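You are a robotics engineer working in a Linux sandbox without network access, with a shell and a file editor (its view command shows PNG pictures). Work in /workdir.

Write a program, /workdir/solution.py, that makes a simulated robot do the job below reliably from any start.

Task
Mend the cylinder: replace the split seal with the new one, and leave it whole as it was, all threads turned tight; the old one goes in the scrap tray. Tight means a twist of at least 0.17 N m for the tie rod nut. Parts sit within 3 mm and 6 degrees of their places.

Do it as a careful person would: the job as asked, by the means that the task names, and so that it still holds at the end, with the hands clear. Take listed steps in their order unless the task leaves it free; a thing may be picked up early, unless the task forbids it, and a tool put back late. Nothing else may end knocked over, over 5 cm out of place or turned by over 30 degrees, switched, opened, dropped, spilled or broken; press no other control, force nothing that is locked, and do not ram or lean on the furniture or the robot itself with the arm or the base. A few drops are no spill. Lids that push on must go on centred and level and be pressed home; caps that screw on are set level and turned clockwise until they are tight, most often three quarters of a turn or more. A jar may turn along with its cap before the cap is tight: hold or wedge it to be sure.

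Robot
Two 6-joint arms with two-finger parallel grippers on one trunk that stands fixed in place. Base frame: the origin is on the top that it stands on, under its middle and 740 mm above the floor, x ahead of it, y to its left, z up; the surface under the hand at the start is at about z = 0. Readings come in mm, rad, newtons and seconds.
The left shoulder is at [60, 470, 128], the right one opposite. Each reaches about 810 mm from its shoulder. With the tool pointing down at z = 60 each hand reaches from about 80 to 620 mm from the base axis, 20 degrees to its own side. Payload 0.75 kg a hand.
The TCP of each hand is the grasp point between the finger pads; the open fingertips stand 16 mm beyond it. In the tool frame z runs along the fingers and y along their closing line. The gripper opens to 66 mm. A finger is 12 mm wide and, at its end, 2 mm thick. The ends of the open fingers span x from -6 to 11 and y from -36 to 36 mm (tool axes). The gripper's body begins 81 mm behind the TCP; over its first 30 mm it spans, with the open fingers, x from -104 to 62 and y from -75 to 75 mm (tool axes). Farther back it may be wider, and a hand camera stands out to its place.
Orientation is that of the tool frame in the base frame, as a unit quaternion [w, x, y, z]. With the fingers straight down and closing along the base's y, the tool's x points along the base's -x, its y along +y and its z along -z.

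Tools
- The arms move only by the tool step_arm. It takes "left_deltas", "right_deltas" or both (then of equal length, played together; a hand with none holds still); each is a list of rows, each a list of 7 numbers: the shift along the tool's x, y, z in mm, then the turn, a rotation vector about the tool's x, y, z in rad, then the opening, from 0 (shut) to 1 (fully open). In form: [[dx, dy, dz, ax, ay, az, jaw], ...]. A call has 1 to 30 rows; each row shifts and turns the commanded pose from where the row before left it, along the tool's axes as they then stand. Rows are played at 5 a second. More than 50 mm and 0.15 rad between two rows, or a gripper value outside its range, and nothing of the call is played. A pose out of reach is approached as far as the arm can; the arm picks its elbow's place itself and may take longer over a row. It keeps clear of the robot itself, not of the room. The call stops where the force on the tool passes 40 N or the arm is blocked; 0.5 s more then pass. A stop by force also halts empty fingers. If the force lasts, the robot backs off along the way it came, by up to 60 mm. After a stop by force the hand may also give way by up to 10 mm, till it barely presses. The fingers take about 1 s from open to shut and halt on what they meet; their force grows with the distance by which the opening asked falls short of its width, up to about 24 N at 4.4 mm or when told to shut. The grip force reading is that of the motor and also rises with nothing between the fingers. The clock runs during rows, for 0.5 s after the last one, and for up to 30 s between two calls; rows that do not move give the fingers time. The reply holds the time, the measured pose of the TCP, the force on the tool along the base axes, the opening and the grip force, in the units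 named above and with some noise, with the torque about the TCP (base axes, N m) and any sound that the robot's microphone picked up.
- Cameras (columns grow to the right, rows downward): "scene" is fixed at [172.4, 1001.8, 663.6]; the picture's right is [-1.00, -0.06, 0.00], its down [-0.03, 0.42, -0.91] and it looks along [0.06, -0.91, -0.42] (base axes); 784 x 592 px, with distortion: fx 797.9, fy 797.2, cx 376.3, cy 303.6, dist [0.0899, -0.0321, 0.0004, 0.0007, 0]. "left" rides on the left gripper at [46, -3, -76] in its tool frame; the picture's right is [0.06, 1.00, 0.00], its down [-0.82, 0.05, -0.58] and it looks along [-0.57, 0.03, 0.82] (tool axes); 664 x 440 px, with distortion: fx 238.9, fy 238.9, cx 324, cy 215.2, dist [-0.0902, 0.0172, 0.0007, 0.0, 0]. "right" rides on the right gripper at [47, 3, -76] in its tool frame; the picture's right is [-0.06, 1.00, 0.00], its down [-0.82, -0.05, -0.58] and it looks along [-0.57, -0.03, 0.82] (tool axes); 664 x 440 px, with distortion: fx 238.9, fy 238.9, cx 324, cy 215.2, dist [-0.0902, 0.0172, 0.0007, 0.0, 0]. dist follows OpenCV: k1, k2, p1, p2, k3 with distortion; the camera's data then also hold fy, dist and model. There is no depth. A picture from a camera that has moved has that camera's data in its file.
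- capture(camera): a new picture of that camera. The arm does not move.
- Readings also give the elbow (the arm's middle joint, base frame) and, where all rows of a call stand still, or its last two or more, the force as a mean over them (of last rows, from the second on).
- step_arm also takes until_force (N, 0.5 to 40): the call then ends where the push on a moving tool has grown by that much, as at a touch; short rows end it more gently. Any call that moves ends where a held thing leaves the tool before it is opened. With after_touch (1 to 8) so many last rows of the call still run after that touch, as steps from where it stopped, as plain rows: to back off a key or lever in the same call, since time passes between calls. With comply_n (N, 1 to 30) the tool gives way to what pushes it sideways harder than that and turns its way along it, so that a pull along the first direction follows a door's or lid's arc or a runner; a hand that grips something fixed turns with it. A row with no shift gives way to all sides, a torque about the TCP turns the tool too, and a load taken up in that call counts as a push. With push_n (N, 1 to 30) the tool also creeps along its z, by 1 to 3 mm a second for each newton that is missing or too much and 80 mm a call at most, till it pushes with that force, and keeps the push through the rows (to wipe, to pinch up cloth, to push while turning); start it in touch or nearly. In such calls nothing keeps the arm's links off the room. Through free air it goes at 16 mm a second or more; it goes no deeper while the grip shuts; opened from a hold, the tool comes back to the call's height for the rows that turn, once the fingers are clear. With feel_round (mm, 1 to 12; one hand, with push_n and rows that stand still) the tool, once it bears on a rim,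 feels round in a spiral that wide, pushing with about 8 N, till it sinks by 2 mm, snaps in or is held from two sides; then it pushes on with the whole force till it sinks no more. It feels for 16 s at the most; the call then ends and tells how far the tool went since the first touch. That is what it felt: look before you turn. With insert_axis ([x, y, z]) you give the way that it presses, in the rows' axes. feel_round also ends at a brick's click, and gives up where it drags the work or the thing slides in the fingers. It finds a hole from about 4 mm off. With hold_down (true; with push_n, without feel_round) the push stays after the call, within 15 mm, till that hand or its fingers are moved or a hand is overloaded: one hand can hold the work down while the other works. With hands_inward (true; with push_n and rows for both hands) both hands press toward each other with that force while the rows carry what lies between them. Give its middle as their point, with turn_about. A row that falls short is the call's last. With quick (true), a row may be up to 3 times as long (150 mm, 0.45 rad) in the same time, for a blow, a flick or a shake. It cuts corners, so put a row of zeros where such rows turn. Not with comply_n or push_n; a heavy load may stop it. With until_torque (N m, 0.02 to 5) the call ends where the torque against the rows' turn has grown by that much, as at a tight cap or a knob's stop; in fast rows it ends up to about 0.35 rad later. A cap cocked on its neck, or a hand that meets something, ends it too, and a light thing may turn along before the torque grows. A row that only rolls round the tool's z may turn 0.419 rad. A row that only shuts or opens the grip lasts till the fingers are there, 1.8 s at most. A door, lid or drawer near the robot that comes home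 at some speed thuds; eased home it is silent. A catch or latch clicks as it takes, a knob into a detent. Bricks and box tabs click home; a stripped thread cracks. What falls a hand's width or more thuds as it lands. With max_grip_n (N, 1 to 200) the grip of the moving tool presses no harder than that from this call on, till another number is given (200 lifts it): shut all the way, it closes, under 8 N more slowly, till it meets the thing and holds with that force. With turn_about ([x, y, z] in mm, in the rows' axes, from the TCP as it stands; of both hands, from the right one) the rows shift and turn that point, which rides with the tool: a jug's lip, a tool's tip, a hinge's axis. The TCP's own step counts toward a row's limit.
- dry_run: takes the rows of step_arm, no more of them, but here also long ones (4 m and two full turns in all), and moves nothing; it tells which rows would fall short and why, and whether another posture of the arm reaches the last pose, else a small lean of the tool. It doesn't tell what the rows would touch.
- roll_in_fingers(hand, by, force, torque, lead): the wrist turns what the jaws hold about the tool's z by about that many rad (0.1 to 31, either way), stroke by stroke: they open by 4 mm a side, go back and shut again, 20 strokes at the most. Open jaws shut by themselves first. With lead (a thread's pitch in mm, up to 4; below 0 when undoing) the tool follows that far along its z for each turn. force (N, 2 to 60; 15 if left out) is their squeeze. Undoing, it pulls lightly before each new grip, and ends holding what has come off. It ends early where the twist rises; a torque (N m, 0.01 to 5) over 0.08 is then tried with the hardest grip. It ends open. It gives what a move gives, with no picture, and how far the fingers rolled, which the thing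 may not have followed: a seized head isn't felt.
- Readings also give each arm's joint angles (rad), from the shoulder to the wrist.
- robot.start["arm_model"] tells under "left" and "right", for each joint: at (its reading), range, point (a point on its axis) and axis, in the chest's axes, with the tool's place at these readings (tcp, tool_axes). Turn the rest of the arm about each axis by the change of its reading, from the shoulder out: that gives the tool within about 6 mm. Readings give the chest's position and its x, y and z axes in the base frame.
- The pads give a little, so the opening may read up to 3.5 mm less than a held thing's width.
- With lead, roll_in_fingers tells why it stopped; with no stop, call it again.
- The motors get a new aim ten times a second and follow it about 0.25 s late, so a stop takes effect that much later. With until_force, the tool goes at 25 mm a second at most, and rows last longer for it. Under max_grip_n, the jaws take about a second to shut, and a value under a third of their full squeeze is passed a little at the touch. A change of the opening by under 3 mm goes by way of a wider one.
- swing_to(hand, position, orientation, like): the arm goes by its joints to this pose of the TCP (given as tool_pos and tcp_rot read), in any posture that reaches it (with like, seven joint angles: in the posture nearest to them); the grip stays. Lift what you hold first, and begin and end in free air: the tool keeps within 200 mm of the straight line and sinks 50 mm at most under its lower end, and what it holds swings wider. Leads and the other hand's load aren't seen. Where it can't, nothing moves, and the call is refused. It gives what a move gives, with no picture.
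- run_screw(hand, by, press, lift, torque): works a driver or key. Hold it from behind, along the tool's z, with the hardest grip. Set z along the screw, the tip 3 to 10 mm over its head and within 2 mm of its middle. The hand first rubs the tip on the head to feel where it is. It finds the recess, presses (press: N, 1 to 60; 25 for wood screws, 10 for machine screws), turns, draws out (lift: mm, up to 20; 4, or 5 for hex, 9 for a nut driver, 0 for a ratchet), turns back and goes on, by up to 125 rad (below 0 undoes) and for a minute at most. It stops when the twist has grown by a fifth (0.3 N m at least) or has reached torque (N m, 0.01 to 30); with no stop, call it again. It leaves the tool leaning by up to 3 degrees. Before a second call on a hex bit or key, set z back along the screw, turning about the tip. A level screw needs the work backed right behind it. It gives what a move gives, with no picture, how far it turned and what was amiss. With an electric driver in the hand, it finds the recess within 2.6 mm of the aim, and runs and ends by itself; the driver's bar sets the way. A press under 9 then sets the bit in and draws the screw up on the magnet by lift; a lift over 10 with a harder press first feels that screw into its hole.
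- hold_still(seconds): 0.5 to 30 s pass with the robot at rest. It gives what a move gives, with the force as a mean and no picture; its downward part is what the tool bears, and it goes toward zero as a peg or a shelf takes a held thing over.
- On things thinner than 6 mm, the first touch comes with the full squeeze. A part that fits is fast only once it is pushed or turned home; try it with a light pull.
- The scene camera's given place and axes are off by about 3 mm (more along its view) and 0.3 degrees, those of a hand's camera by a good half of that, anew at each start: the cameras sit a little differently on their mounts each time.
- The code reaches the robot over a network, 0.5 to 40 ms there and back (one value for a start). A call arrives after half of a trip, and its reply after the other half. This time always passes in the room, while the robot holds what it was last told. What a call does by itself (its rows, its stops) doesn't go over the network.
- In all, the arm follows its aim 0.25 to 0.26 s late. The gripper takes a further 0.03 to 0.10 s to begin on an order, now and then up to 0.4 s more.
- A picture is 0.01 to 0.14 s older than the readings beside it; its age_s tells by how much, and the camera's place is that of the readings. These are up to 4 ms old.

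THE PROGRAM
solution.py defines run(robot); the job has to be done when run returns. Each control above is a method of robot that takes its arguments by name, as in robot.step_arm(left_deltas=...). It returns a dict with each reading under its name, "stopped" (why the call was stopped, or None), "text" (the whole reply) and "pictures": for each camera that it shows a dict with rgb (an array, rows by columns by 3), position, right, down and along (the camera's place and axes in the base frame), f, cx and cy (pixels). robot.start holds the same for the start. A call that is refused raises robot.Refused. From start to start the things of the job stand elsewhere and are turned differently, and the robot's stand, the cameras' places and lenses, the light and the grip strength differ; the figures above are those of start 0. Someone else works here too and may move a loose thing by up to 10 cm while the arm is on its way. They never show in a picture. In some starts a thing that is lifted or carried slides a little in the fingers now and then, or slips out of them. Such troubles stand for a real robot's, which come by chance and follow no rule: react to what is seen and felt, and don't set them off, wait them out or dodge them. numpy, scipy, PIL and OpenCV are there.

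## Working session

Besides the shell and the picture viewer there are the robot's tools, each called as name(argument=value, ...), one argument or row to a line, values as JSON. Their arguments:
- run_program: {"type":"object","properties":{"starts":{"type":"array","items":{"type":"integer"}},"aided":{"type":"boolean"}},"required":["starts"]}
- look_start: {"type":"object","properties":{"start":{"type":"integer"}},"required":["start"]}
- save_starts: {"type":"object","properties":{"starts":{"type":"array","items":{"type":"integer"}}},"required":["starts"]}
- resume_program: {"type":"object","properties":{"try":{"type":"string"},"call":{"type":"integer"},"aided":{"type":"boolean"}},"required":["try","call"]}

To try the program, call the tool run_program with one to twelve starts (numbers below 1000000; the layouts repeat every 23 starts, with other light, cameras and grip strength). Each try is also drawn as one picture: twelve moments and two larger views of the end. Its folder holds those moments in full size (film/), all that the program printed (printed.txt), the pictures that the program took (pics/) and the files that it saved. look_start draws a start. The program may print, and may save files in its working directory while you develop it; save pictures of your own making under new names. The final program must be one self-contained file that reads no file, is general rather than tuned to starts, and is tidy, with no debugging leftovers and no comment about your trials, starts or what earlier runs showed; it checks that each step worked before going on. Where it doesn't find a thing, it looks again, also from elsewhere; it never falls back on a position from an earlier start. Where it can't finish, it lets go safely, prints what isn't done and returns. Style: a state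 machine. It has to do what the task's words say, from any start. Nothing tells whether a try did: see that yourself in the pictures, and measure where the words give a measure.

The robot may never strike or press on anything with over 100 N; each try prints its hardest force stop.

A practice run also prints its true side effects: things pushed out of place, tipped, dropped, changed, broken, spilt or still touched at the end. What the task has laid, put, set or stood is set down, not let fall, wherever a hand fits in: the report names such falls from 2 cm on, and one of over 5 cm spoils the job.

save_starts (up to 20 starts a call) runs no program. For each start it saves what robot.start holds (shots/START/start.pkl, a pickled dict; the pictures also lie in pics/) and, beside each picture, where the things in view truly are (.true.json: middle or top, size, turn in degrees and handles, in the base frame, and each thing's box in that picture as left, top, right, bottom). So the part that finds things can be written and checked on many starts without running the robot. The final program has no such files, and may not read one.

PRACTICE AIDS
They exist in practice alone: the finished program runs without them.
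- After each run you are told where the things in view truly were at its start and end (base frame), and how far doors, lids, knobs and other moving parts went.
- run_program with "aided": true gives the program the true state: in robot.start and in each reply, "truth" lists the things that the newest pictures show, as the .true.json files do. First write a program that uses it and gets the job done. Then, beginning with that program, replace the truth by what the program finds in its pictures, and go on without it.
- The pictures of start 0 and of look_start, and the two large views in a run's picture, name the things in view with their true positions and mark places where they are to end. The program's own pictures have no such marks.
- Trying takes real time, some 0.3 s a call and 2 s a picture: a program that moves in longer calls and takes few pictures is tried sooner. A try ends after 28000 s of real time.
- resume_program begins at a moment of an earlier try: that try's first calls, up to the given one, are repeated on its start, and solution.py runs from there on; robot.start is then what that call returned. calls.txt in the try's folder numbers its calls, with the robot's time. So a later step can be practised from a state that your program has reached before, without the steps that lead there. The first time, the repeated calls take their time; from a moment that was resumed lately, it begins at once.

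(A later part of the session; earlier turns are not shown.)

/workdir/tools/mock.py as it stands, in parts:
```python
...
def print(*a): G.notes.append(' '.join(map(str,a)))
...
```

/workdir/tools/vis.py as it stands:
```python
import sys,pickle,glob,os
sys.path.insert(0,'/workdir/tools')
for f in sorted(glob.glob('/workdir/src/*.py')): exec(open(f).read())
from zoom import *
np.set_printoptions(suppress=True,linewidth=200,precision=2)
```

run_program(
  starts=[2,3,4,5,6,7,8,9,10,11,23,47],
  aided=true,
)

```text
start 2: the program ran to its end; ended at 1280 s after 796 calls; force stops 0; side effects: none; picture: runs/020_start2/film.png
truly, at the start (base frame, mm): piston rod middle [243.0, -100.0, 98.0], turned -90.0 degrees; new seal middle [183.0, 10.0, 7.0], turned 108.0 degrees; cylinder barrel middle [243.0, -100.0, 74.0], turned -90.0 degrees; cylinder head middle [237.0, -100.0, 129.0], turned -90.0 degrees; tie rod nut middle [215.0, -72.0, 143.0], turned -90.0 degrees; tie rod nut middle [271.0, -72.0, 143.0], turned -90.0 degrees; tie rod nut middle [215.0, -128.0, 143.0], turned -90.0 degrees; tie rod nut middle [271.0, -128.0, 143.0], turned -90.0 degrees; scrap tray top [206.0, -347.0, 4.0], turned 132.0 degrees; bellows cup middle [348.0, 445.0, 15.0], turned -90.0 degrees; bellows cup middle [348.0, 510.0, 15.0], turned -90.0 degrees; brass stem nut middle [278.0, 445.0, 7.0], turned -90.0 degrees; brass stem nut middle [278.0, 510.0, 7.0], turned -90.0 degrees; backing plate middle [206.0, 450.0, 16.0], turned -90.0 degrees; bellows cup middle [348.0, 380.0, 15.0], turned -90.0 degrees; brass stem nut middle [278.0, 380.0, 7.0], turned -90.0 degrees
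truly, at the end (base frame, mm): piston rod middle [243.0, -100.0, 98.0], turned -90.0 degrees; new seal middle [243.0, -100.0, 57.0], turned 123.0 degrees; cylinder barrel middle [243.0, -100.0, 74.0], turned -90.0 degrees; cylinder head middle [237.0, -100.0, 129.0], turned -90.0 degrees; tie rod nut middle [215.0, -72.0, 143.0], turned -169.0 degrees; tie rod nut middle [271.0, -72.0, 143.0], turned 82.0 degrees; tie rod nut middle [215.0, -128.0, 143.0], turned -149.0 degrees; tie rod nut middle [271.0, -128.0, 143.0], turned 164.0 degrees; split seal middle [205.0, -346.0, 11.0], turned 74.0 degrees; scrap tray top [206.0, -347.0, 4.0], turned 132.0 degrees; backing plate middle [206.0, 450.0, 16.0], turned -90.0 degrees; brass stem nut middle [278.0, 380.0, 7.0], turned -90.0 degrees; brass stem nut middle [278.0, 445.0, 7.0], turned -90.0 degrees; bellows cup middle [348.0, 380.0, 15.0], turned -90.0 degrees; plate rest middle [206.0, 450.0, 6.0], turned -90.0 degrees; bellows cup middle [348.0, 445.0, 15.0], turned -90.0 degrees
The cylinder has its new seal and is whole and tight; the split seal is in the scrap tray.

start 3: the program ran to its end; ended at 1351 s after 816 calls; force stops 0; side effects: none; picture: runs/020_start3/film.png
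truly, at the start (base frame, mm): piston rod middle [243.0, 0.0, 98.0], turned -90.0 degrees; new seal middle [76.0, -81.0, 7.0], turned 63.0 degrees; cylinder barrel middle [243.0, 0.0, 74.0], turned -90.0 degrees; cylinder head middle [237.0, 0.0, 129.0], turned -90.0 degrees; tie rod nut middle [215.0, 28.0, 143.0], turned -90.0 degrees; tie rod nut middle [271.0, 28.0, 143.0], turned -90.0 degrees; tie rod nut middle [215.0, -28.0, 143.0], turned -90.0 degrees; tie rod nut middle [271.0, -28.0, 143.0], turned -90.0 degrees; scrap tray top [243.0, -290.0, 4.0], turned -90.0 degrees; scrap tray middle [243.0, -290.0, 11.0], turned -90.0 degrees; leaflet middle [537.0, 103.0, 133.0], turned -89.0 degrees; yellow-capped suction cup middle [68.0, -230.0, 22.0], turned -80.0 degrees
truly, at the end (base frame, mm): piston rod middle [243.0, 0.0, 98.0], turned -90.0 degrees; cylinder barrel middle [243.0, 0.0, 74.0], turned -90.0 degrees; cylinder head middle [237.0, 0.0, 130.0], turned -91.0 degrees; tie rod nut middle [215.0, 28.0, 143.0], turned 105.0 degrees; tie rod nut middle [271.0, 28.0, 143.0], turned 156.0 degrees; tie rod nut middle [215.0, -28.0, 143.0], turned -47.0 degrees; tie rod nut middle [271.0, -28.0, 143.0], turned 155.0 degrees; split seal middle [243.0, -290.0, 11.0], turned 88.0 degrees; scrap tray top [243.0, -290.0, 4.0], turned -90.0 degrees; brass stem nut middle [278.0, 480.0, 7.0], turned -90.0 degrees; bellows cup middle [348.0, 480.0, 15.0], turned -90.0 degrees; scrap tray middle [243.0, -290.0, 11.0], turned -90.0 degrees; backing plate middle [206.0, 550.0, 16.0], turned -90.0 degrees; brass stem nut middle [278.0, 545.0, 7.0], turned -90.0 degrees; bellows cup middle [348.0, 545.0, 15.0], turned -90.0 degrees; plate rest middle [206.0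, 550.0, 6.0], turned -90.0 degrees
The cylinder has its new seal and is whole and tight; the split seal is in the scrap tray.

start 4: the program ran to its end; ended at 636 s after 358 calls; force stops 0; side effects: cy seal is still touched; picture: runs/020_start4/film.png
truly, at the start (base frame, mm): piston rod middle [243.0, 0.0, 98.0], turned -90.0 degrees; new seal middle [311.0, -159.0, 7.0], turned 177.0 degrees; cylinder barrel middle [243.0, 0.0, 74.0], turned -90.0 degrees; cylinder head middle [237.0, 0.0, 129.0], turned -90.0 degrees; tie rod nut middle [215.0, 28.0, 143.0], turned -90.0 degrees; tie rod nut middle [271.0, 28.0, 143.0], turned -90.0 degrees; tie rod nut middle [215.0, -28.0, 143.0], turned -90.0 degrees; tie rod nut middle [271.0, -28.0, 143.0], turned -90.0 degrees; scrap tray top [180.0, -187.0, 4.0], turned 7.0 degrees; leaflet middle [517.0, -71.0, 133.0], turned -70.0 degrees; scrap tray middle [180.0, -187.0, 11.0], turned 7.0 degrees
truly, at the end (base frame, mm): piston rod middle [93.0, -145.0, 31.0], turned -107.0 degrees; new seal middle [248.0, -406.0, 287.0], turned 159.0 degrees; cylinder barrel middle [121.0, -33.0, 40.0], turned -98.0 degrees; cylinder head middle [420.0, -432.0, 20.0], turned -152.0 degrees; tie rod nut middle [166.0, 142.0, 11.0], turned 159.0 degrees; tie rod nut middle [241.0, 141.0, 11.0], turned -75.0 degrees; tie rod nut middle [422.0, -314.0, 11.0], turned 109.0 degrees; tie rod nut middle [318.0, -364.0, 11.0], turned 167.0 degrees; split seal middle [132.0, -159.0, 29.0], turned -107.0 degrees; scrap tray top [181.0, -182.0, 4.0], turned 7.0 degrees; brass stem nut middle [278.0, 480.0, 7.0], turned -90.0 degrees; bellows cup middle [348.0, 480.0, 15.0], turned -90.0 degrees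; backing plate middle [206.0, 550.0, 16.0], turned -90.0 degrees; brass stem nut middle [278.0, 545.0, 7.0], turned -90.0 degrees; bellows cup middle [348.0, 545.0, 15.0], turned -90.0 degrees; plate rest middle [206.0, 550.0, 6.0], turned -90.0 degrees
the split seal is not seen in the tray
fit: the cylinder is not seen as it should be
fit: the cylinder is not seen as it should be
fit: the cylinder is not seen as it should be
fit: the cylinder is not seen as it should be
fit: the cylinder is not seen as it should be
fit: the cylinder is not seen as it should be
fit: the cylinder is not seen as it should be
fit: the cylinder is not seen as it should be
give_up: there is no room to set the new seal down
Not done: new seal (lift), barrel (fetch), head (fetch), nut 1 (fetch), nut 2 (fetch), nut 3 (fetch), nut 4 (fetch), nut 1 (tighten), nut 2 (tighten), nut 3 (tighten), nut 4 (tighten)

start 5: the program ran to its end; ended at 1312 s after 796 calls; force stops 0; side effects: none; picture: runs/020_start5/film.png
truly, at the start (base frame, mm): piston rod middle [243.0, -100.0, 98.0], turned -90.0 degrees; new seal middle [356.0, -78.0, 7.0], turned -105.0 degrees; cylinder barrel middle [243.0, -100.0, 74.0], turned -90.0 degrees; cylinder head middle [237.0, -100.0, 129.0], turned -90.0 degrees; tie rod nut middle [215.0, -72.0, 143.0], turned -90.0 degrees; tie rod nut middle [271.0, -72.0, 143.0], turned -90.0 degrees; tie rod nut middle [215.0, -128.0, 143.0], turned -90.0 degrees; tie rod nut middle [271.0, -128.0, 143.0], turned -90.0 degrees; scrap tray top [230.0, -348.0, 4.0], turned -153.0 degrees; bellows cup middle [348.0, 445.0, 15.0], turned -90.0 degrees; bellows cup middle [348.0, 510.0, 15.0], turned -90.0 degrees; brass stem nut middle [278.0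, 445.0, 7.0], turned -90.0 degrees; brass stem nut middle [278.0, 510.0, 7.0], turned -90.0 degrees; backing plate middle [206.0, 450.0, 16.0], turned -90.0 degrees; bellows cup middle [348.0, 380.0, 15.0], turned -90.0 degrees; brass stem nut middle [278.0, 380.0, 7.0], turned -90.0 degrees
truly, at the end (base frame, mm): piston rod middle [243.0, -100.0, 98.0], turned -90.0 degrees; new seal middle [243.0, -100.0, 57.0], turned -122.0 degrees; cylinder barrel middle [243.0, -100.0, 74.0], turned -89.0 degrees; cylinder head middle [237.0, -100.0, 130.0], turned -90.0 degrees; tie rod nut middle [215.0, -72.0, 143.0], turned -161.0 degrees; tie rod nut middle [271.0, -72.0, 143.0], turned 91.0 degrees; tie rod nut middle [215.0, -128.0, 143.0], turned -127.0 degrees; tie rod nut middle [271.0, -128.0, 143.0], turned -173.0 degrees; split seal middle [228.0, -342.0, 11.0], turned 72.0 degrees; scrap tray top [230.0, -348.0, 4.0], turned -153.0 degrees; backing plate middle [206.0, 450.0, 16.0], turned -90.0 degrees; brass stem nut middle [278.0, 380.0, 7.0], turned -90.0 degrees; brass stem nut middle [278.0, 445.0, 7.0], turned -90.0 degrees; plate rest middle [206.0, 450.0, 6.0], turned -90.0 degrees; scrap tray middle [230.0, -348.0, 11.0], turned -153.0 degrees; bellows cup middle [348.0, 380.0, 15.0], turned -90.0 degrees
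The cylinder has its new seal and is whole and tight; the split seal is in the scrap tray.

start 6: the program ran to its end; ended at 1293 s after 851 calls; force stops 0; side effects: none; picture: runs/020_start6/film.png
truly, at the start (base frame, mm): piston rod middle [243.0, -100.0, 98.0], turned -90.0 degrees; new seal middle [76.0, -134.0, 7.0], turned -179.0 degrees; cylinder barrel middle [243.0, -100.0, 74.0], turned -90.0 degrees; cylinder head middle [237.0, -100.0, 129.0], turned -90.0 degrees; tie rod nut middle [215.0, -72.0, 143.0], turned -90.0 degrees; tie rod nut middle [271.0, -72.0, 143.0], turned -90.0 degrees; tie rod nut middle [215.0, -128.0, 143.0], turned -90.0 degrees; tie rod nut middle [271.0, -128.0, 143.0], turned -90.0 degrees; scrap tray top [209.0, -294.0, 4.0], turned 169.0 degrees; bellows cup middle [348.0, 445.0, 15.0], turned -90.0 degrees; bellows cup middle [348.0, 510.0, 15.0], turned -90.0 degrees; brass stem nut middle [278.0, 445.0, 7.0], turned -90.0 degrees; brass stem nut middle [278.0, 510.0, 7.0], turned -90.0 degrees; backing plate middle [206.0, 450.0, 16.0], turned -90.0 degrees; bellows cup middle [348.0, 380.0, 15.0], turned -90.0 degrees; brass stem nut middle [278.0, 380.0, 7.0], turned -90.0 degrees
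truly, at the end (base frame, mm): piston rod middle [243.0, -100.0, 98.0], turned -89.0 degrees; new seal middle [243.0, -100.0, 57.0], turned 10.0 degrees; cylinder barrel middle [243.0, -100.0, 74.0], turned -90.0 degrees; cylinder head middle [237.0, -99.0, 130.0], turned -90.0 degrees; tie rod nut middle [296.0, 72.0, 11.0], turned -69.0 degrees; tie rod nut middle [271.0, -72.0, 143.0], turned 159.0 degrees; tie rod nut middle [215.0, -128.0, 143.0], turned -104.0 degrees; tie rod nut middle [326.0, -411.0, 11.0], turned -170.0 degrees; split seal middle [211.0, -298.0, 11.0], turned -94.0 degrees; scrap tray top [209.0, -294.0, 4.0], turned 169.0 degrees; backing plate middle [206.0, 450.0, 16.0], turned -90.0 degrees; brass stem nut middle [278.0, 380.0, 7.0], turned -90.0 degrees; brass stem nut middle [278.0, 445.0, 7.0], turned -90.0 degrees; plate rest middle [206.0, 450.0, 6.0], turned -90.0 degrees; bellows cup middle [348.0, 380.0, 15.0], turned -90.0 degrees; bellows cup middle [348.0, 445.0, 15.0], turned -90.0 degrees
fit: the cylinder is not seen as it should be
fit: the nut 3 does not go down past 11 mm over its seat
fit: the nut 3 does not go down past 11 mm over its seat
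fit: the nut 3 does not go down past 11 mm over its seat
fit: the nut 3 does not go down past 11 mm over its seat
fit: the nut 3 does not go down past 11 mm over its seat
fit: the nut 3 does not go down past 11 mm over its seat
fit: the nut 3 does not go down past 11 mm over its seat
fit: the nut 3 does not go down past 11 mm over its seat
Not done: nut 3 (search), nut 3 (search), nut 4 (fetch), nut 1 (tighten), nut 2 (tighten), nut 3 (tighten), nut 4 (tighten)

start 7: the program ran to its end; ended at 661 s after 362 calls; force stops 0; side effects: cy seal is still touched; picture: runs/020_start7/film.png
truly, at the start (base frame, mm): piston rod middle [243.0, -100.0, 98.0], turned -90.0 degrees; new seal middle [135.0, -40.0, 7.0], turned 106.0 degrees; cylinder barrel middle [243.0, -100.0, 74.0], turned -90.0 degrees; cylinder head middle [237.0, -100.0, 129.0], turned -90.0 degrees; tie rod nut middle [215.0, -72.0, 143.0], turned -90.0 degrees; tie rod nut middle [271.0, -72.0, 143.0], turned -90.0 degrees; tie rod nut middle [215.0, -128.0, 143.0], turned -90.0 degrees; tie rod nut middle [271.0, -128.0, 143.0], turned -90.0 degrees; scrap tray top [203.0, -309.0, 4.0], turned -122.0 degrees; bellows cup middle [348.0, 445.0, 15.0], turned -90.0 degrees; bellows cup middle [348.0, 510.0, 15.0], turned -90.0 degrees; bellows cup middle [348.0, 380.0, 15.0], turned -90.0 degrees; brass stem nut middle [278.0, 445.0, 7.0], turned -90.0 degrees; brass stem nut middle [278.0, 510.0, 7.0], turned -90.0 degrees; brass stem nut middle [278.0, 380.0, 7.0], turned -90.0 degrees; leaflet middle [597.0, 700.0, 133.0], turned -90.0 degrees
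truly, at the end (base frame, mm): piston rod middle [243.0, -100.0, 98.0], turned -90.0 degrees; new seal middle [246.0, -408.0, 289.0], turned 153.0 degrees; cylinder barrel middle [287.0, -562.0, 40.0], turned 159.0 degrees; cylinder head middle [421.0, -541.0, 20.0], turned -164.0 degrees; tie rod nut middle [60.0, -217.0, 11.0], turned -126.0 degrees; tie rod nut middle [316.0, -380.0, 11.0], turned -167.0 degrees; tie rod nut middle [391.0, -411.0, 11.0], turned 155.0 degrees; tie rod nut middle [331.0, -457.0, 11.0], turned 148.0 degrees; split seal middle [209.0, -313.0, 11.0], turned 89.0 degrees; scrap tray top [203.0, -309.0, 4.0], turned -122.0 degrees; backing plate middle [206.0, 450.0, 16.0], turned -90.0 degrees; brass stem nut middle [278.0, 380.0, 7.0], turned -90.0 degrees; brass stem nut middle [278.0, 445.0, 7.0], turned -90.0 degrees; plate rest middle [206.0, 450.0, 6.0], turned -90.0 degrees; bellows cup middle [348.0, 380.0, 15.0], turned -90.0 degrees; bellows cup middle [348.0, 445.0, 15.0], turned -90.0 degrees
fit: the right hand has no free way to [239. -92. 209.]
fit: the right hand has no free way to [239. -92. 209.]
fit: the right hand has no free way to [239. -92. 209.]
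fit: the right hand has no free way to [239. -92. 209.]
fit: the right hand has no free way to [239. -92. 209.]
fit: the right hand has no free way to [239. -92. 209.]
fit: the right hand has no free way to [239. -92. 209.]
fit: the right hand has no free way to [239. -92. 209.]
give_up: there is no room to set the new seal down
Not done: new seal (lift), barrel (fetch), head (fetch), nut 1 (fetch), nut 2 (fetch), nut 3 (fetch), nut 4 (fetch), nut 1 (tighten), nut 2 (tighten), nut 3 (tighten), nut 4 (tighten)

start 8: the program ran to its end; ended at 1313 s after 800 calls; force stops 0; side effects: none; picture: runs/020_start8/film.png
truly, at the start (base frame, mm): piston rod middle [243.0, -100.0, 98.0], turned -90.0 degrees; new seal middle [102.0, -105.0, 7.0], turned -154.0 degrees; cylinder barrel middle [243.0, -100.0, 74.0], turned -90.0 degrees; cylinder head middle [237.0, -100.0, 129.0], turned -90.0 degrees; tie rod nut middle [215.0, -72.0, 143.0], turned -90.0 degrees; tie rod nut middle [271.0, -72.0, 143.0], turned -90.0 degrees; tie rod nut middle [215.0, -128.0, 143.0], turned -90.0 degrees; tie rod nut middle [271.0, -128.0, 143.0], turned -90.0 degrees; scrap tray top [243.0, -390.0, 4.0], turned -90.0 degrees; scrap tray middle [243.0, -390.0, 11.0], turned -90.0 degrees; bellows cup middle [348.0, 445.0, 15.0], turned -90.0 degrees; bellows cup middle [348.0, 510.0, 15.0], turned -90.0 degrees; brass stem nut middle [278.0, 445.0, 7.0], turned -90.0 degrees; brass stem nut middle [278.0, 510.0, 7.0], turned -90.0 degrees; backing plate middle [206.0, 450.0, 16.0], turned -90.0 degrees; bellows cup middle [348.0, 380.0, 15.0], turned -90.0 degrees
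truly, at the end (base frame, mm): piston rod middle [243.0, -100.0, 98.0], turned -90.0 degrees; new seal middle [243.0, -100.0, 57.0], turned 58.0 degrees; cylinder barrel middle [243.0, -100.0, 74.0], turned -90.0 degrees; cylinder head middle [237.0, -99.0, 130.0], turned -90.0 degrees; tie rod nut middle [215.0, -72.0, 143.0], turned -179.0 degrees; tie rod nut middle [271.0, -72.0, 143.0], turned -178.0 degrees; tie rod nut middle [215.0, -128.0, 143.0], turned -54.0 degrees; tie rod nut middle [271.0, -128.0, 143.0], turned -157.0 degrees; split seal middle [245.0, -390.0, 11.0], turned -104.0 degrees; scrap tray top [243.0, -390.0, 4.0], turned -90.0 degrees; backing plate middle [206.0, 450.0, 16.0], turned -90.0 degrees; brass stem nut middle [278.0, 380.0, 7.0], turned -90.0 degrees; brass stem nut middle [278.0, 445.0, 7.0], turned -90.0 degrees; scrap tray middle [243.0, -390.0, 11.0], turned -90.0 degrees; bellows cup middle [348.0, 380.0, 15.0], turned -90.0 degrees; bellows cup middle [348.0, 445.0, 15.0], turned -90.0 degrees
The cylinder has its new seal and is whole and tight; the split seal is in the scrap tray.

start 9: the program ran to its end; ended at 1297 s after 812 calls; force stops 0; side effects: none; picture: runs/020_start9/film.png
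truly, at the start (base frame, mm): piston rod middle [243.0, -100.0, 98.0], turned -90.0 degrees; new seal middle [59.0, -147.0, 7.0], turned -18.0 degrees; cylinder barrel middle [243.0, -100.0, 74.0], turned -90.0 degrees; cylinder head middle [237.0, -100.0, 129.0], turned -90.0 degrees; tie rod nut middle [215.0, -72.0, 143.0], turned -90.0 degrees; tie rod nut middle [271.0, -72.0, 143.0], turned -90.0 degrees; tie rod nut middle [215.0, -128.0, 143.0], turned -90.0 degrees; tie rod nut middle [271.0, -128.0, 143.0], turned -90.0 degrees; scrap tray top [243.0, -390.0, 4.0], turned -90.0 degrees; bellows cup middle [348.0, 445.0, 15.0], turned -90.0 degrees; bellows cup middle [348.0, 510.0, 15.0], turned -90.0 degrees; brass stem nut middle [278.0, 445.0, 7.0], turned -90.0 degrees; brass stem nut middle [278.0, 510.0, 7.0], turned -90.0 degrees; backing plate middle [206.0, 450.0, 16.0], turned -90.0 degrees; bellows cup middle [348.0, 380.0, 15.0], turned -90.0 degrees; brass stem nut middle [278.0, 380.0, 7.0], turned -90.0 degrees
truly, at the end (base frame, mm): piston rod middle [243.0, -100.0, 98.0], turned -90.0 degrees; cylinder barrel middle [243.0, -100.0, 74.0], turned -91.0 degrees; cylinder head middle [237.0, -99.0, 129.0], turned -90.0 degrees; tie rod nut middle [215.0, -72.0, 143.0], turned -174.0 degrees; tie rod nut middle [271.0, -72.0, 143.0], turned 90.0 degrees; tie rod nut middle [215.0, -128.0, 143.0], turned -78.0 degrees; tie rod nut middle [271.0, -128.0, 143.0], turned -180.0 degrees; split seal middle [239.0, -386.0, 11.0], turned 59.0 degrees; scrap tray top [243.0, -390.0, 4.0], turned -90.0 degrees; backing plate middle [206.0, 450.0, 16.0], turned -90.0 degrees; brass stem nut middle [278.0, 380.0, 7.0], turned -90.0 degrees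; scrap tray middle [243.0, -390.0, 11.0], turned -90.0 degrees; brass stem nut middle [278.0, 445.0, 7.0], turned -90.0 degrees; bellows cup middle [348.0, 380.0, 15.0], turned -90.0 degrees; plate rest middle [206.0, 450.0, 6.0], turned -90.0 degrees; bellows cup middle [348.0, 445.0, 15.0], turned -90.0 degrees
The cylinder has its new seal and is whole and tight; the split seal is in the scrap tray.

start 10: the program ran to its end; ended at 1800 s after 1126 calls; force stops 0; side effects: none; picture: runs/020_start10/film.png
truly, at the start (base frame, mm): piston rod middle [243.0, 0.0, 98.0], turned -90.0 degrees; new seal middle [132.0, -129.0, 7.0], turned -86.0 degrees; cylinder barrel middle [243.0, 0.0, 74.0], turned -90.0 degrees; cylinder head middle [237.0, 0.0, 129.0], turned -90.0 degrees; tie rod nut middle [215.0, 28.0, 143.0], turned -90.0 degrees; tie rod nut middle [271.0, 28.0, 143.0], turned -90.0 degrees; tie rod nut middle [215.0, -28.0, 143.0], turned -90.0 degrees; tie rod nut middle [271.0, -28.0, 143.0], turned -90.0 degrees; scrap tray top [243.0, -290.0, 4.0], turned -90.0 degrees; scrap tray middle [243.0, -290.0, 11.0], turned -90.0 degrees; leaflet middle [510.0, 6.0, 133.0], turned -93.0 degrees; yellow-capped suction cup middle [68.0, -230.0, 22.0], turned -80.0 degrees
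truly, at the end (base frame, mm): piston rod middle [243.0, 0.0, 98.0], turned -91.0 degrees; cylinder barrel middle [243.0, 0.0, 74.0], turned -91.0 degrees; cylinder head middle [237.0, 0.0, 130.0], turned -90.0 degrees; tie rod nut middle [245.0, 155.0, 11.0], turned 178.0 degrees; tie rod nut middle [271.0, 28.0, 143.0], turned 160.0 degrees; tie rod nut middle [215.0, -28.0, 143.0], turned -95.0 degrees; tie rod nut middle [314.0, -143.0, 11.0], turned 139.0 degrees; split seal middle [243.0, -291.0, 11.0], turned 86.0 degrees; scrap tray top [243.0, -290.0, 4.0], turned -90.0 degrees; brass stem nut middle [278.0, 480.0, 7.0], turned -90.0 degrees; bellows cup middle [348.0, 480.0, 15.0], turned -90.0 degrees; scrap tray middle [243.0, -290.0, 11.0], turned -90.0 degrees; backing plate middle [206.0, 550.0, 16.0], turned -90.0 degrees; brass stem nut middle [278.0, 545.0, 7.0], turned -90.0 degrees; plate rest middle [206.0, 550.0, 6.0], turned -90.0 degrees; bellows cup middle [348.0, 545.0, 15.0], turned -90.0 degrees
lift: stopped in row 7 (left hand): the held thing left the tool; the commanded pose is now the measured one
lift: the nut 3 has left the fingers
Not done: nut 3 (search), nut 3 (search), nut 4 (fetch), nut 1 (tighten), nut 2 (tighten), nut 3 (tighten), nut 4 (tighten)

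start 11: the program ran to its end; ended at 1483 s after 968 calls; force stops 1, the hardest at 40 N; side effects: none; picture: runs/020_start11/film.png
truly, at the start (base frame, mm): piston rod middle [243.0, 0.0, 98.0], turned -90.0 degrees; new seal middle [108.0, -55.0, 7.0], turned -174.0 degrees; cylinder barrel middle [243.0, 0.0, 74.0], turned -90.0 degrees; cylinder head middle [237.0, 0.0, 129.0], turned -90.0 degrees; tie rod nut middle [215.0, 28.0, 143.0], turned -90.0 degrees; tie rod nut middle [271.0, 28.0, 143.0], turned -90.0 degrees; tie rod nut middle [215.0, -28.0, 143.0], turned -90.0 degrees; tie rod nut middle [271.0, -28.0, 143.0], turned -90.0 degrees; scrap tray top [286.0, -146.0, 4.0], turned 92.0 degrees; scrap tray middle [286.0, -146.0, 11.0], turned 92.0 degrees; leaflet middle [531.0, 74.0, 133.0], turned -74.0 degrees; yellow-capped suction cup middle [68.0, -230.0, 22.0], turned -80.0 degrees
truly, at the end (base frame, mm): piston rod middle [243.0, 0.0, 98.0], turned -90.0 degrees; cylinder barrel middle [243.0, 0.0, 74.0], turned -90.0 degrees; cylinder head middle [237.0, 0.0, 130.0], turned -91.0 degrees; tie rod nut middle [215.0, 28.0, 143.0], turned -155.0 degrees; tie rod nut middle [271.0, 28.0, 143.0], turned 91.0 degrees; tie rod nut middle [215.0, -28.0, 143.0], turned -170.0 degrees; tie rod nut middle [271.0, -28.0, 143.0], turned -165.0 degrees; split seal middle [302.0, -148.0, 11.0], turned 135.0 degrees; scrap tray top [286.0, -146.0, 4.0], turned 92.0 degrees; brass stem nut middle [278.0, 480.0, 7.0], turned -90.0 degrees; bellows cup middle [348.0, 480.0, 15.0], turned -90.0 degrees; backing plate middle [206.0, 550.0, 16.0], turned -90.0 degrees; brass stem nut middle [278.0, 545.0, 7.0], turned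 -90.0 degrees; plate rest middle [206.0, 550.0, 6.0], turned -90.0 degrees; bellows cup middle [348.0, 545.0, 15.0], turned -90.0 degrees; brass stem nut middle [278.0, 610.0, 7.0], turned -90.0 degrees
fit: stopped in row 4 (right hand): the force on the tool passed its limit at 40 N (the readings are from after the stop); the commanded pose is now the measured one
fit: the nut 2 does not go down past 11 mm over its seat
fit: the nut 2 does not go down past 11 mm over its seat
fit: the nut 2 does not go down past 11 mm over its seat
fit: the nut 2 does not go down past 11 mm over its seat
The cylinder has its new seal and is whole and tight; the split seal is in the scrap tray.

start 23: the program ran to its end; ended at 1370 s after 823 calls; force stops 0; side effects: none; picture: runs/020_start23/film.png
truly, at the start (base frame, mm): piston rod middle [243.0, 0.0, 98.0], turned -90.0 degrees; new seal middle [122.0, -71.0, 7.0], turned -128.0 degrees; cylinder barrel middle [243.0, 0.0, 74.0], turned -90.0 degrees; cylinder head middle [237.0, 0.0, 129.0], turned -90.0 degrees; tie rod nut middle [215.0, 28.0, 143.0], turned -90.0 degrees; tie rod nut middle [271.0, 28.0, 143.0], turned -90.0 degrees; tie rod nut middle [215.0, -28.0, 143.0], turned -90.0 degrees; tie rod nut middle [271.0, -28.0, 143.0], turned -90.0 degrees; scrap tray top [262.0, -176.0, 4.0], turned -56.0 degrees; scrap tray middle [262.0, -176.0, 11.0], turned -56.0 degrees; leaflet middle [571.0, -73.0, 133.0], turned -101.0 degrees
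truly, at the end (base frame, mm): piston rod middle [243.0, 0.0, 98.0], turned -92.0 degrees; cylinder barrel middle [243.0, 0.0, 74.0], turned -91.0 degrees; cylinder head middle [237.0, 0.0, 130.0], turned -91.0 degrees; tie rod nut middle [215.0, 28.0, 143.0], turned 128.0 degrees; tie rod nut middle [271.0, 28.0, 143.0], turned 121.0 degrees; tie rod nut middle [215.0, -28.0, 143.0], turned -168.0 degrees; tie rod nut middle [271.0, -28.0, 143.0], turned -162.0 degrees; split seal middle [265.0, -178.0, 11.0], turned 149.0 degrees; scrap tray top [262.0, -176.0, 4.0], turned -56.0 degrees; brass stem nut middle [278.0, 480.0, 7.0], turned -90.0 degrees; bellows cup middle [348.0, 480.0, 15.0], turned -90.0 degrees; backing plate middle [206.0, 550.0, 16.0], turned -90.0 degrees; brass stem nut middle [278.0, 545.0, 7.0], turned -90.0 degrees; plate rest middle [206.0, 550.0, 6.0], turned -90.0 degrees; bellows cup middle [348.0, 545.0, 15.0], turned -90.0 degrees; brass stem nut middle [278.0, 610.0, 7.0], turned -90.0 degrees
The cylinder has its new seal and is whole and tight; the split seal is in the scrap tray.

start 47: the program ran to its end; ended at 1337 s after 829 calls; force stops 0; side effects: none; picture: runs/020_start47/film.png
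truly, at the start (base frame, mm): piston rod middle [243.0, -100.0, 98.0], turned -90.0 degrees; new seal middle [131.0, -213.0, 7.0], turned 105.0 degrees; cylinder barrel middle [243.0, -100.0, 74.0], turned -90.0 degrees; cylinder head middle [237.0, -100.0, 129.0], turned -90.0 degrees; tie rod nut middle [215.0, -72.0, 143.0], turned -90.0 degrees; tie rod nut middle [271.0, -72.0, 143.0], turned -90.0 degrees; tie rod nut middle [215.0, -128.0, 143.0], turned -90.0 degrees; tie rod nut middle [271.0, -128.0, 143.0], turned -90.0 degrees; scrap tray top [243.0, -390.0, 4.0], turned -90.0 degrees; scrap tray middle [243.0, -390.0, 11.0], turned -90.0 degrees; bellows cup middle [348.0, 445.0, 15.0], turned -90.0 degrees; bellows cup middle [348.0, 510.0, 15.0], turned -90.0 degrees; brass stem nut middle [278.0, 445.0, 7.0], turned -90.0 degrees; brass stem nut middle [278.0, 510.0, 7.0], turned -90.0 degrees; backing plate middle [206.0, 450.0, 16.0], turned -90.0 degrees; bellows cup middle [348.0, 380.0, 15.0], turned -90.0 degrees
truly, at the end (base frame, mm): piston rod middle [243.0, -100.0, 98.0], turned -90.0 degrees; new seal middle [243.0, -100.0, 57.0], turned -145.0 degrees; cylinder barrel middle [243.0, -100.0, 74.0], turned -90.0 degrees; cylinder head middle [237.0, -99.0, 129.0], turned -90.0 degrees; tie rod nut middle [215.0, -72.0, 143.0], turned 175.0 degrees; tie rod nut middle [271.0, -72.0, 143.0], turned 124.0 degrees; tie rod nut middle [215.0, -128.0, 143.0], turned -150.0 degrees; tie rod nut middle [271.0, -128.0, 143.0], turned -141.0 degrees; split seal middle [242.0, -382.0, 11.0], turned 60.0 degrees; scrap tray top [243.0, -390.0, 4.0], turned -90.0 degrees; backing plate middle [206.0, 450.0, 16.0], turned -90.0 degrees; brass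 stem nut middle [278.0, 380.0, 7.0], turned -90.0 degrees; scrap tray middle [243.0, -390.0, 11.0], turned -90.0 degrees; brass stem nut middle [278.0, 445.0, 7.0], turned -90.0 degrees; plate rest middle [206.0, 450.0, 6.0], turned -90.0 degrees; bellows cup middle [348.0, 380.0, 15.0], turned -90.0 degrees
The cylinder has its new seal and is whole and tight; the split seal is in the scrap tray.
```

```bash
cd /workdir; awk '/== GRIP split/{f=1} f' runs/020_start4/log.txt | cut -c1-260 | sed -n 1,26p
```

```text
== GRIP split seal call 293 t 546.6 cpu 81
  travel r 294 295 [273. -30. 205.] heading 135 q [0.8, 0.38, 1.42, 0.97, 1.4, -1.73] miss [0.  0.7 1.5]
  sight 296 r 0.83/137 fix [-0.3  0.9  0.2 -0.   0.2  0.2] at [272.7 -28.4 206.7]
  sight 298 r 0.80/434 fix [-0.5  0.1 -0.1  0.1 -0.   0. ] at [259.3 -16.2 144.6]
  sight 300 r 0.74/709 fix [ 0.1  0.2 -0.3  0.   0.  -0. ] at [247.3  -5.3  85.9]
  settle True 1 [ 0.3 -0.5 -1.6  0.2 -0.2 -0. ]
  move 302 z 67.2 miss [-0.7 -0.7  0.1  0.1  0.3  0.1] F [1.8 1.8 5. ]
  settle True 2 [ 0.2 -0.5 -1.8 -0.   0.1 -0.2]
  sight 305 r 0.65/854 fix [-0.   0.3 -0.1  0.1  0.1 -0. ] at [248.4  -5.4  65.3]
  take 307 48.4 32.7 [ 1.2 -0.  10.2]
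== LIFT split seal call 307 t 566.6 cpu 83
  move 308 z 80.3 miss [  0.3   0.2 -11.   -0.9   0.2   0. ] F [ -0.1   4.  -12.8]
  sight 309 r 0.56/117 0.75/114 0.48/116 0.36/77 0.32/126 0.43/68 0.63/726 fix [-0.  -0.3 -0.2  0.   0.1  0. ] at [248.7  -5.6  69.1] load [248.1  -4.8  55.5   0.4   2.8] slid [ 2.4 -0.3 -6.5  0.   2.4 -0.6] [([243.0, 0.0], [54.0, 68.0], -90.0, 1)]
  move 310 z 127.5 miss [-0.5 -2.1 -1.  -0.4 -0.2  0.3] F [  1.7   1.8 -12.6]
  sight 311 r 0.69/102 0.82/340 fix [-0.1  0.1 -0.1  0.   0.   0. ] at [243.4  -3.2 126.4] load [242.5  -2.5 112.7   0.3   1.2] slid [ 0.3  0.3 -0.2 -0.1  0.3  0.9] [([238.0, 2.0], [110.0, 127.0], -90.0, 3)]
  move 312 z 201.7 miss [-0.7 -1.4  0.7 -0.6 -0.1  0.4] F [ -0.1   0.3 -11.6]
  sight 313 r 0.71/165 0.38/66 fix [0. 0. 0. 0. 0. 0.] at [243.3  -2.4 202.4] load [242.7  -2.4 188.7   0.2   0.9] slid [ 0.5  0.3 -0.6 -0.   0.2  0.4] [([238.0, 3.0], [186.0, 203.0], -90.0, 3)]
== SCRAP split seal call 313 t 576.0 cpu 84
  travel r 313 314 [ 176.9 -187.2   66.8] heading 165 q [0.87, 0.13, 2.11, 0.54, 1.19, -2.26] miss [ 0.9 -1.5  1.4]
  sight 315 r 0.71/164 0.60/141 fix [-0.4 -0.5  0.3  0.1  0.2 -0. ] at [ 177.5 -189.1   68.6] load [ 182.3 -190.8   55.8   27.1   24. ] slid [ 0.1  0.1 -0.1  0.   0.1 -0.2] [([173.0, -187.0], [39.0, 76.0], -62.0, 20)]
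  move 316 z 27.8 miss [-1.5  5.3 15.6  1.4  0.2 -0.8] F [-0.2 -4.3 31.2]
  sight 320 r 0.76/159 fix [ 0.2 -0.4  0.3  0.  -0.  -0.1] at [ 174.4 -182.4   89.9]
  in tray False 0.28/127 [([132.0, -159.0], [-5.0, 63.0], -107.0, 88)] [([181.0, -182.0], [0.0, 22.0], 7.0, 0)]
   PRINT the split seal is not seen in the tray
== FETCH new seal call 320 t 587.4 cpu 85
  travel r 321 322 [ 314.4 -165.5   71.7] heading 120 q [0.48, 0.32, 2.02, 1.06, 1.15, -2.25] miss [-0.5  1.5  0.7]
```

```bash
cd /workdir; for s in 2 3 4 5 6 7 8 9 10 11 23 47; do echo "-- $s"; awk '/== GRIP split/{f=1} /== SCRAP/{f=0} f&&(/take/||/move/)' runs/020_start$s/log.txt | cut -c1-100 | awk '{printf "%s | ", $0} END{print ""}' | sed -e 's/  */ /g' -e 's/miss \[\([^]]*\)\]/m[\1]/g' | cut -c1-420; done
```

```text
-- 2
 move 303 z 67.2 m[-0.2 -1.1 1.3 0.3 -0. 0.2] F [-0.5 4.6 4.2] | take 308 47.4 25.4 [ 2.8 0. 10.2] | move 309 z 81.6 m[-0. 0.7 -2.1 -0.1 0.1 -0.1] F [ 0.5 -3. -7.1] | move 311 z 129.3 m[-0.6 0.1 0.3 0.5 0. 0. ] F [ 1.1 -0.9 -7.9] | move 313 z 203.2 m[-0.9 0.7 0.8 -0.1 -0.2 0.4] F [ 0.5 -1.7 -7.7] | 
-- 3
 move 303 z 67.2 m[-0.4 0.3 0.5 0.1 0.3 0.2] F [2.8 2.9 3.5] | take 306 47.6 26.5 [ 4.1 -0. 11. ] | move 307 z 83.1 m[-0.1 -0.1 -4.7 -0.4 0.5 0.2] F [-0.4 -0.6 -8. ] | move 309 z 131.9 m[-0.5 0.3 2.2 0.2 -0.2 0.4] F [-0.2 1.6 -6.9] | move 311 z 206.0 m[ 0. 1.2 0.3 0.5 -0. 0.2] F [-1.3 -0.3 -7.7] | 
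-- 4
 move 302 z 67.2 m[-0.7 -0.7 0.1 0.1 0.3 0.1] F [1.8 1.8 5. ] | take 307 48.4 32.7 [ 1.2 -0. 10.2] | move 308 z 80.3 m[ 0.3 0.2 -11. -0.9 0.2 0. ] F [ -0.1 4. -12.8] | move 310 z 127.5 m[-0.5 -2.1 -1. -0.4 -0.2 0.3] F [ 1.7 1.8 -12.6] | move 312 z 201.7 m[-0.7 -1.4 0.7 -0.6 -0.1 0.4] F [ -0.1 0.3 -11.6] | 
-- 5
 move 296 z 67.2 m[ 0.8 0.7 -2.1 0.2 0.4 -0.1] F [0.1 4.3 3.6] | take 300 47.6 28.8 [ 2.1 -0. 10.3] | move 301 z 81.0 m[ 0.3 0.7 -4. -0.2 -0.1 0. ] F [-0.3 -2.5 -6.8] | move 303 z 128.7 m[-1.3 0.7 1.6 -0. -0. -0. ] F [ 0.2 -3.2 -7.4] | move 305 z 202.4 m[ 1.1 -1.5 1.3 0.6 0.2 0.4] F [-0.3 -1.7 -7.8] | 
-- 6
 move 293 z 67.2 m[-0.5 -0.2 0.1 0. 0.1 0. ] F [-0.4 3.5 3.6] | take 296 47.7 32.6 [ 3.6 0. 10.4] | move 297 z 82.3 m[ 0.7 0.2 -1.1 -0.3 -0.3 -0.1] F [-0.6 -1.4 -8.4] | move 299 z 129.6 m[-0.5 -0. 1.3 0.1 0.1 0.2] F [ 0.2 -1.7 -6.4] | move 301 z 203.5 m[-1.2 0.8 0.8 -0.1 -0.2 0. ] F [ 1.5 -1.7 -7.2] | 
-- 7
 move 303 z 67.2 m[ 0.4 -0.4 1.2 0.1 -0.1 0.3] F [0.6 2.5 4.8] | take 306 47.6 32.7 [ 4.9 -0. 10.5] | move 307 z 83.4 m[ 1. -1.7 -2.5 -0.5 0. 0. ] F [-0.3 -1.4 -7.2] | move 309 z 132.4 m[ 0. 0.9 -1.2 -0.3 -0.1 0.1] F [ 1.4 -1.8 -7.4] | move 311 z 206.5 m[ 0.2 0.6 1.8 0. -0.2 0.1] F [ 0.5 3.1 -4.7] | 
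-- 8
 move 301 z 67.2 m[ 0.4 0.5 0.1 0.4 -0. -0.2] F [0.1 1.9 3.9] | take 304 47.8 27.6 [ 3.1 0. 11. ] | move 305 z 82.3 m[-0.9 0.5 -1.9 -0.3 -0. -0.2] F [ 0.7 -0.4 -6.7] | move 307 z 131.5 m[ 0.2 -0. 0.7 0.3 -0.3 -0. ] F [ 1.2 0.3 -6.4] | move 309 z 205.3 m[-0.6 -1.2 0.1 0.3 0.2 0.3] F [ 0.2 0.1 -5.1] | 
-- 9
 move 310 z 67.2 m[-0.8 -0.9 -0.8 -0.1 -0.1 -0.1] F [0.2 1.3 4.6] | take 314 48.1 32.8 [1.5 0. 9.5] | move 315 z 80.1 m[-0.5 -0.7 -4.2 -0.6 -0.1 0.1] F [-0.3 -1.5 -6.1] | move 317 z 128.8 m[-1. -0. 1.4 0.1 -0.2 0. ] F [-0.1 -1.5 -6.6] | move 319 z 202.7 m[ 0.3 -0.2 -1.8 -0. 0. 0.1] F [ 0.9 -1.1 -7.8] | 
-- 10
 move 312 z 67.2 m[-0.2 0.2 -2.7 -0.5 0.1 -0.1] F [1.5 1. 3.6] | take 318 47.4 32.9 [ 2.8 0. 10.8] | move 319 z 81.9 m[ 0.5 0.6 -3.7 -0.1 0.3 0.2] F [ 0.2 -0.6 -7.7] | move 321 z 128.7 m[ 0. 0.4 3.9 0.4 -0.4 -0.3] F [-0.1 -0.1 -6.5] | move 323 z 206.3 m[ 0.6 0.3 0.3 0. 0.6 -0. ] F [-0.7 1.6 -6.7] | 
-- 11
 move 302 z 67.2 m[ 0.7 0.1 1.2 0.5 -0.1 0. ] F [1.5 0.4 4.1] | take 306 47.6 28.9 [ 2.7 -0. 10.1] | move 307 z 81.4 m[-0.3 -0.1 -4.5 -0.3 0.4 -0.1] F [-1.2 1.1 -7.2] | move 309 z 128.0 m[ 0.4 -0.1 0.9 -0.3 -0.2 -0. ] F [ 0.6 0.1 -6.6] | move 311 z 202.3 m[ 1.6 0.5 1. -0.1 -0.4 -0.4] F [ 0.5 1.2 -7. ] | 
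-- 23
 move 306 z 67.2 m[-0.5 -0.1 0.3 0.2 0. 0.2] F [2.8 2.1 4.5] | take 309 47.7 32.8 [ 3.5 0. 10.6] | move 310 z 82.3 m[-0.1 -0.3 -3.4 -0.3 0.2 -0. ] F [-1. -0.9 -6.5] | move 312 z 131.2 m[ 2.1 0.5 1.1 -0. -0.1 0.1] F [ 1.4 3.2 -5.1] | move 314 z 205.4 m[ 0.7 0.1 3.5 0.4 -0.1 0.2] F [ 1. 1.4 -5. ] | 
-- 47
 move 298 z 67.2 m[ 0.1 -0.3 -0.8 -0. 0.2 -0.2] F [0.8 4.6 3.9] | take 301 47.6 29.7 [ 2.6 0. 10. ] | move 302 z 81.3 m[-0.1 -0.5 -2.4 -0.5 0.2 0.1] F [-1.3 -2.4 -6.7] | move 304 z 129.8 m[ 1.2 0.1 -0.3 0. 0.1 0. ] F [-1.1 -2.2 -7.2] | move 306 z 203.8 m[-0. -1.1 -1.1 -0. -0.1 0.1] F [ 0. -2.5 -8.2] | 
```

```bash
cd /workdir; cat tools/ov.py | head -40; python3 tools/ov.py 1 runs/020_start4 305 309 311 313; cp v/a.png v/b.png; python3 tools/ov.py 1 runs/020_start3 304 308 310 312; python3 -c "
from PIL import Image
a,b=Image.open('v/b.png'),Image.open('v/a.png');print(a.size,b.size)"
```

```text
from vis import *
def load(run,n):
    pic,cam,tool,op,C,parts,truth=pickle.load(open(f'/workdir/runs/{run}/view{n}.pkl','rb'))
    pic['rgb']=cv2.imdecode(pic['rgb'],1)
    v=View(pic); v.camera=cam; Fingers(op).hide(v,tool); return v,tool,C,parts,truth
def draw(v,bodies,box=(0,0,664,440),sc=1,gamma=.7):
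    d=[(v.project(apply(T,visible_edges(v,S,T,[b for b in bodies if b[0] is not S])[:,:3])),c) for (S,T),c in zip(bodies,[(0,0,255),(0,255,0),(255,0,255),(255,255,0)]*3)]
    return zoom(v.rgb,box,sc,gamma,0,d)
if __name__=='__main__':
    ims=[]
    for a in sys.argv[2:]:
        if '_' in a: run=a; continue
        v=load(run,a)[0]; ims.append(cv2.putText(zoom(v.rgb,(0,0,664,440),float(sys.argv[1]),.7,0),a,(5,15),0,.5,(0,255,255)))
    tile(ims,2 if len(ims)<5 else 3,'/workdir/v/a.png')
(1328, 440) (1328, 440)Traceback (most recent call last):
  File "/workdir/tools/ov.py", line 13, in <module>
    v=load(run,a)[0]; ims.append(cv2.putText(zoom(v.rgb,(0,0,664,440),float(sys.argv[1]),.7,0),a,(5,15),0,.5,(0,255,255)))
      ~~~~^^^^^^^
  File "/workdir/tools/ov.py", line 3, in load
    pic,cam,tool,op,C,parts,truth=pickle.load(open(f'/workdir/runs/{run}/view{n}.pkl','rb'))
                                              ~~~~^^^^^^^^^^^^^^^^^^^^^^^^^^^^^^^^^^^^^^^^^
FileNotFoundError: [Errno 2] No such file or directory: '/workdir/runs/runs/020_start4/view305.pkl'
Traceback (most recent call last):
  File "/workdir/tools/ov.py", line 13, in <module>
    v=load(run,a)[0]; ims.append(cv2.putText(zoom(v.rgb,(0,0,664,440),float(sys.argv[1]),.7,0),a,(5,15),0,.5,(0,255,255)))
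      ~~~~^^^^^^^
  File "/workdir/tools/ov.py", line 3, in load
    pic,cam,tool,op,C,parts,truth=pickle.load(open(f'/workdir/runs/{run}/view{n}.pkl','rb'))
                                              ~~~~^^^^^^^^^^^^^^^^^^^^^^^^^^^^^^^^^^^^^^^^^
FileNotFoundError: [Errno 2] No such file or directory: '/workdir/runs/runs/020_start3/view304.pkl'
```

View /workdir/v/b.png

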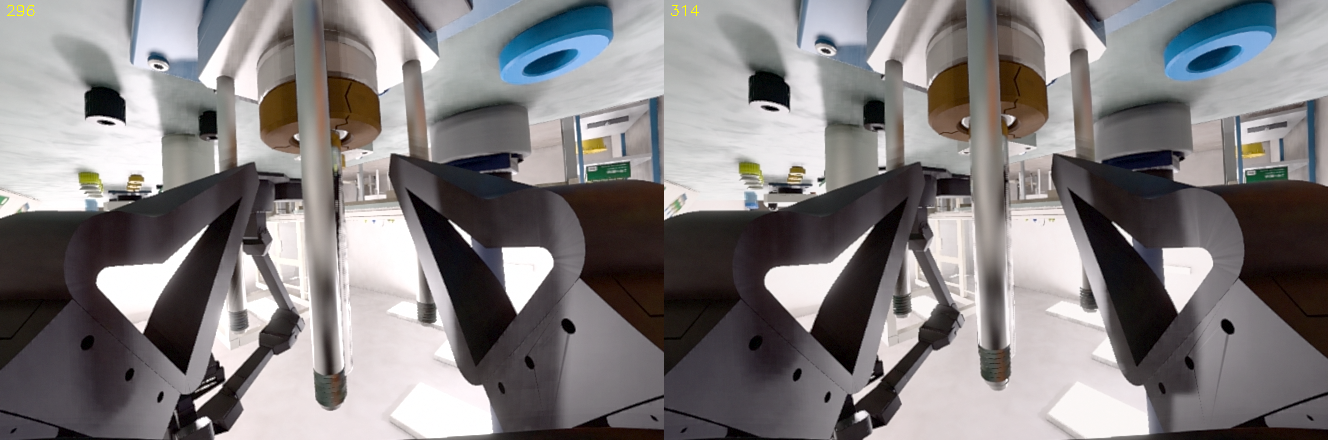

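```bash
cd /workdir; python3 tools/ov.py 0.75 020_start4 305 309 311 020_start3 304 308 310
```

```text
(no output)
```

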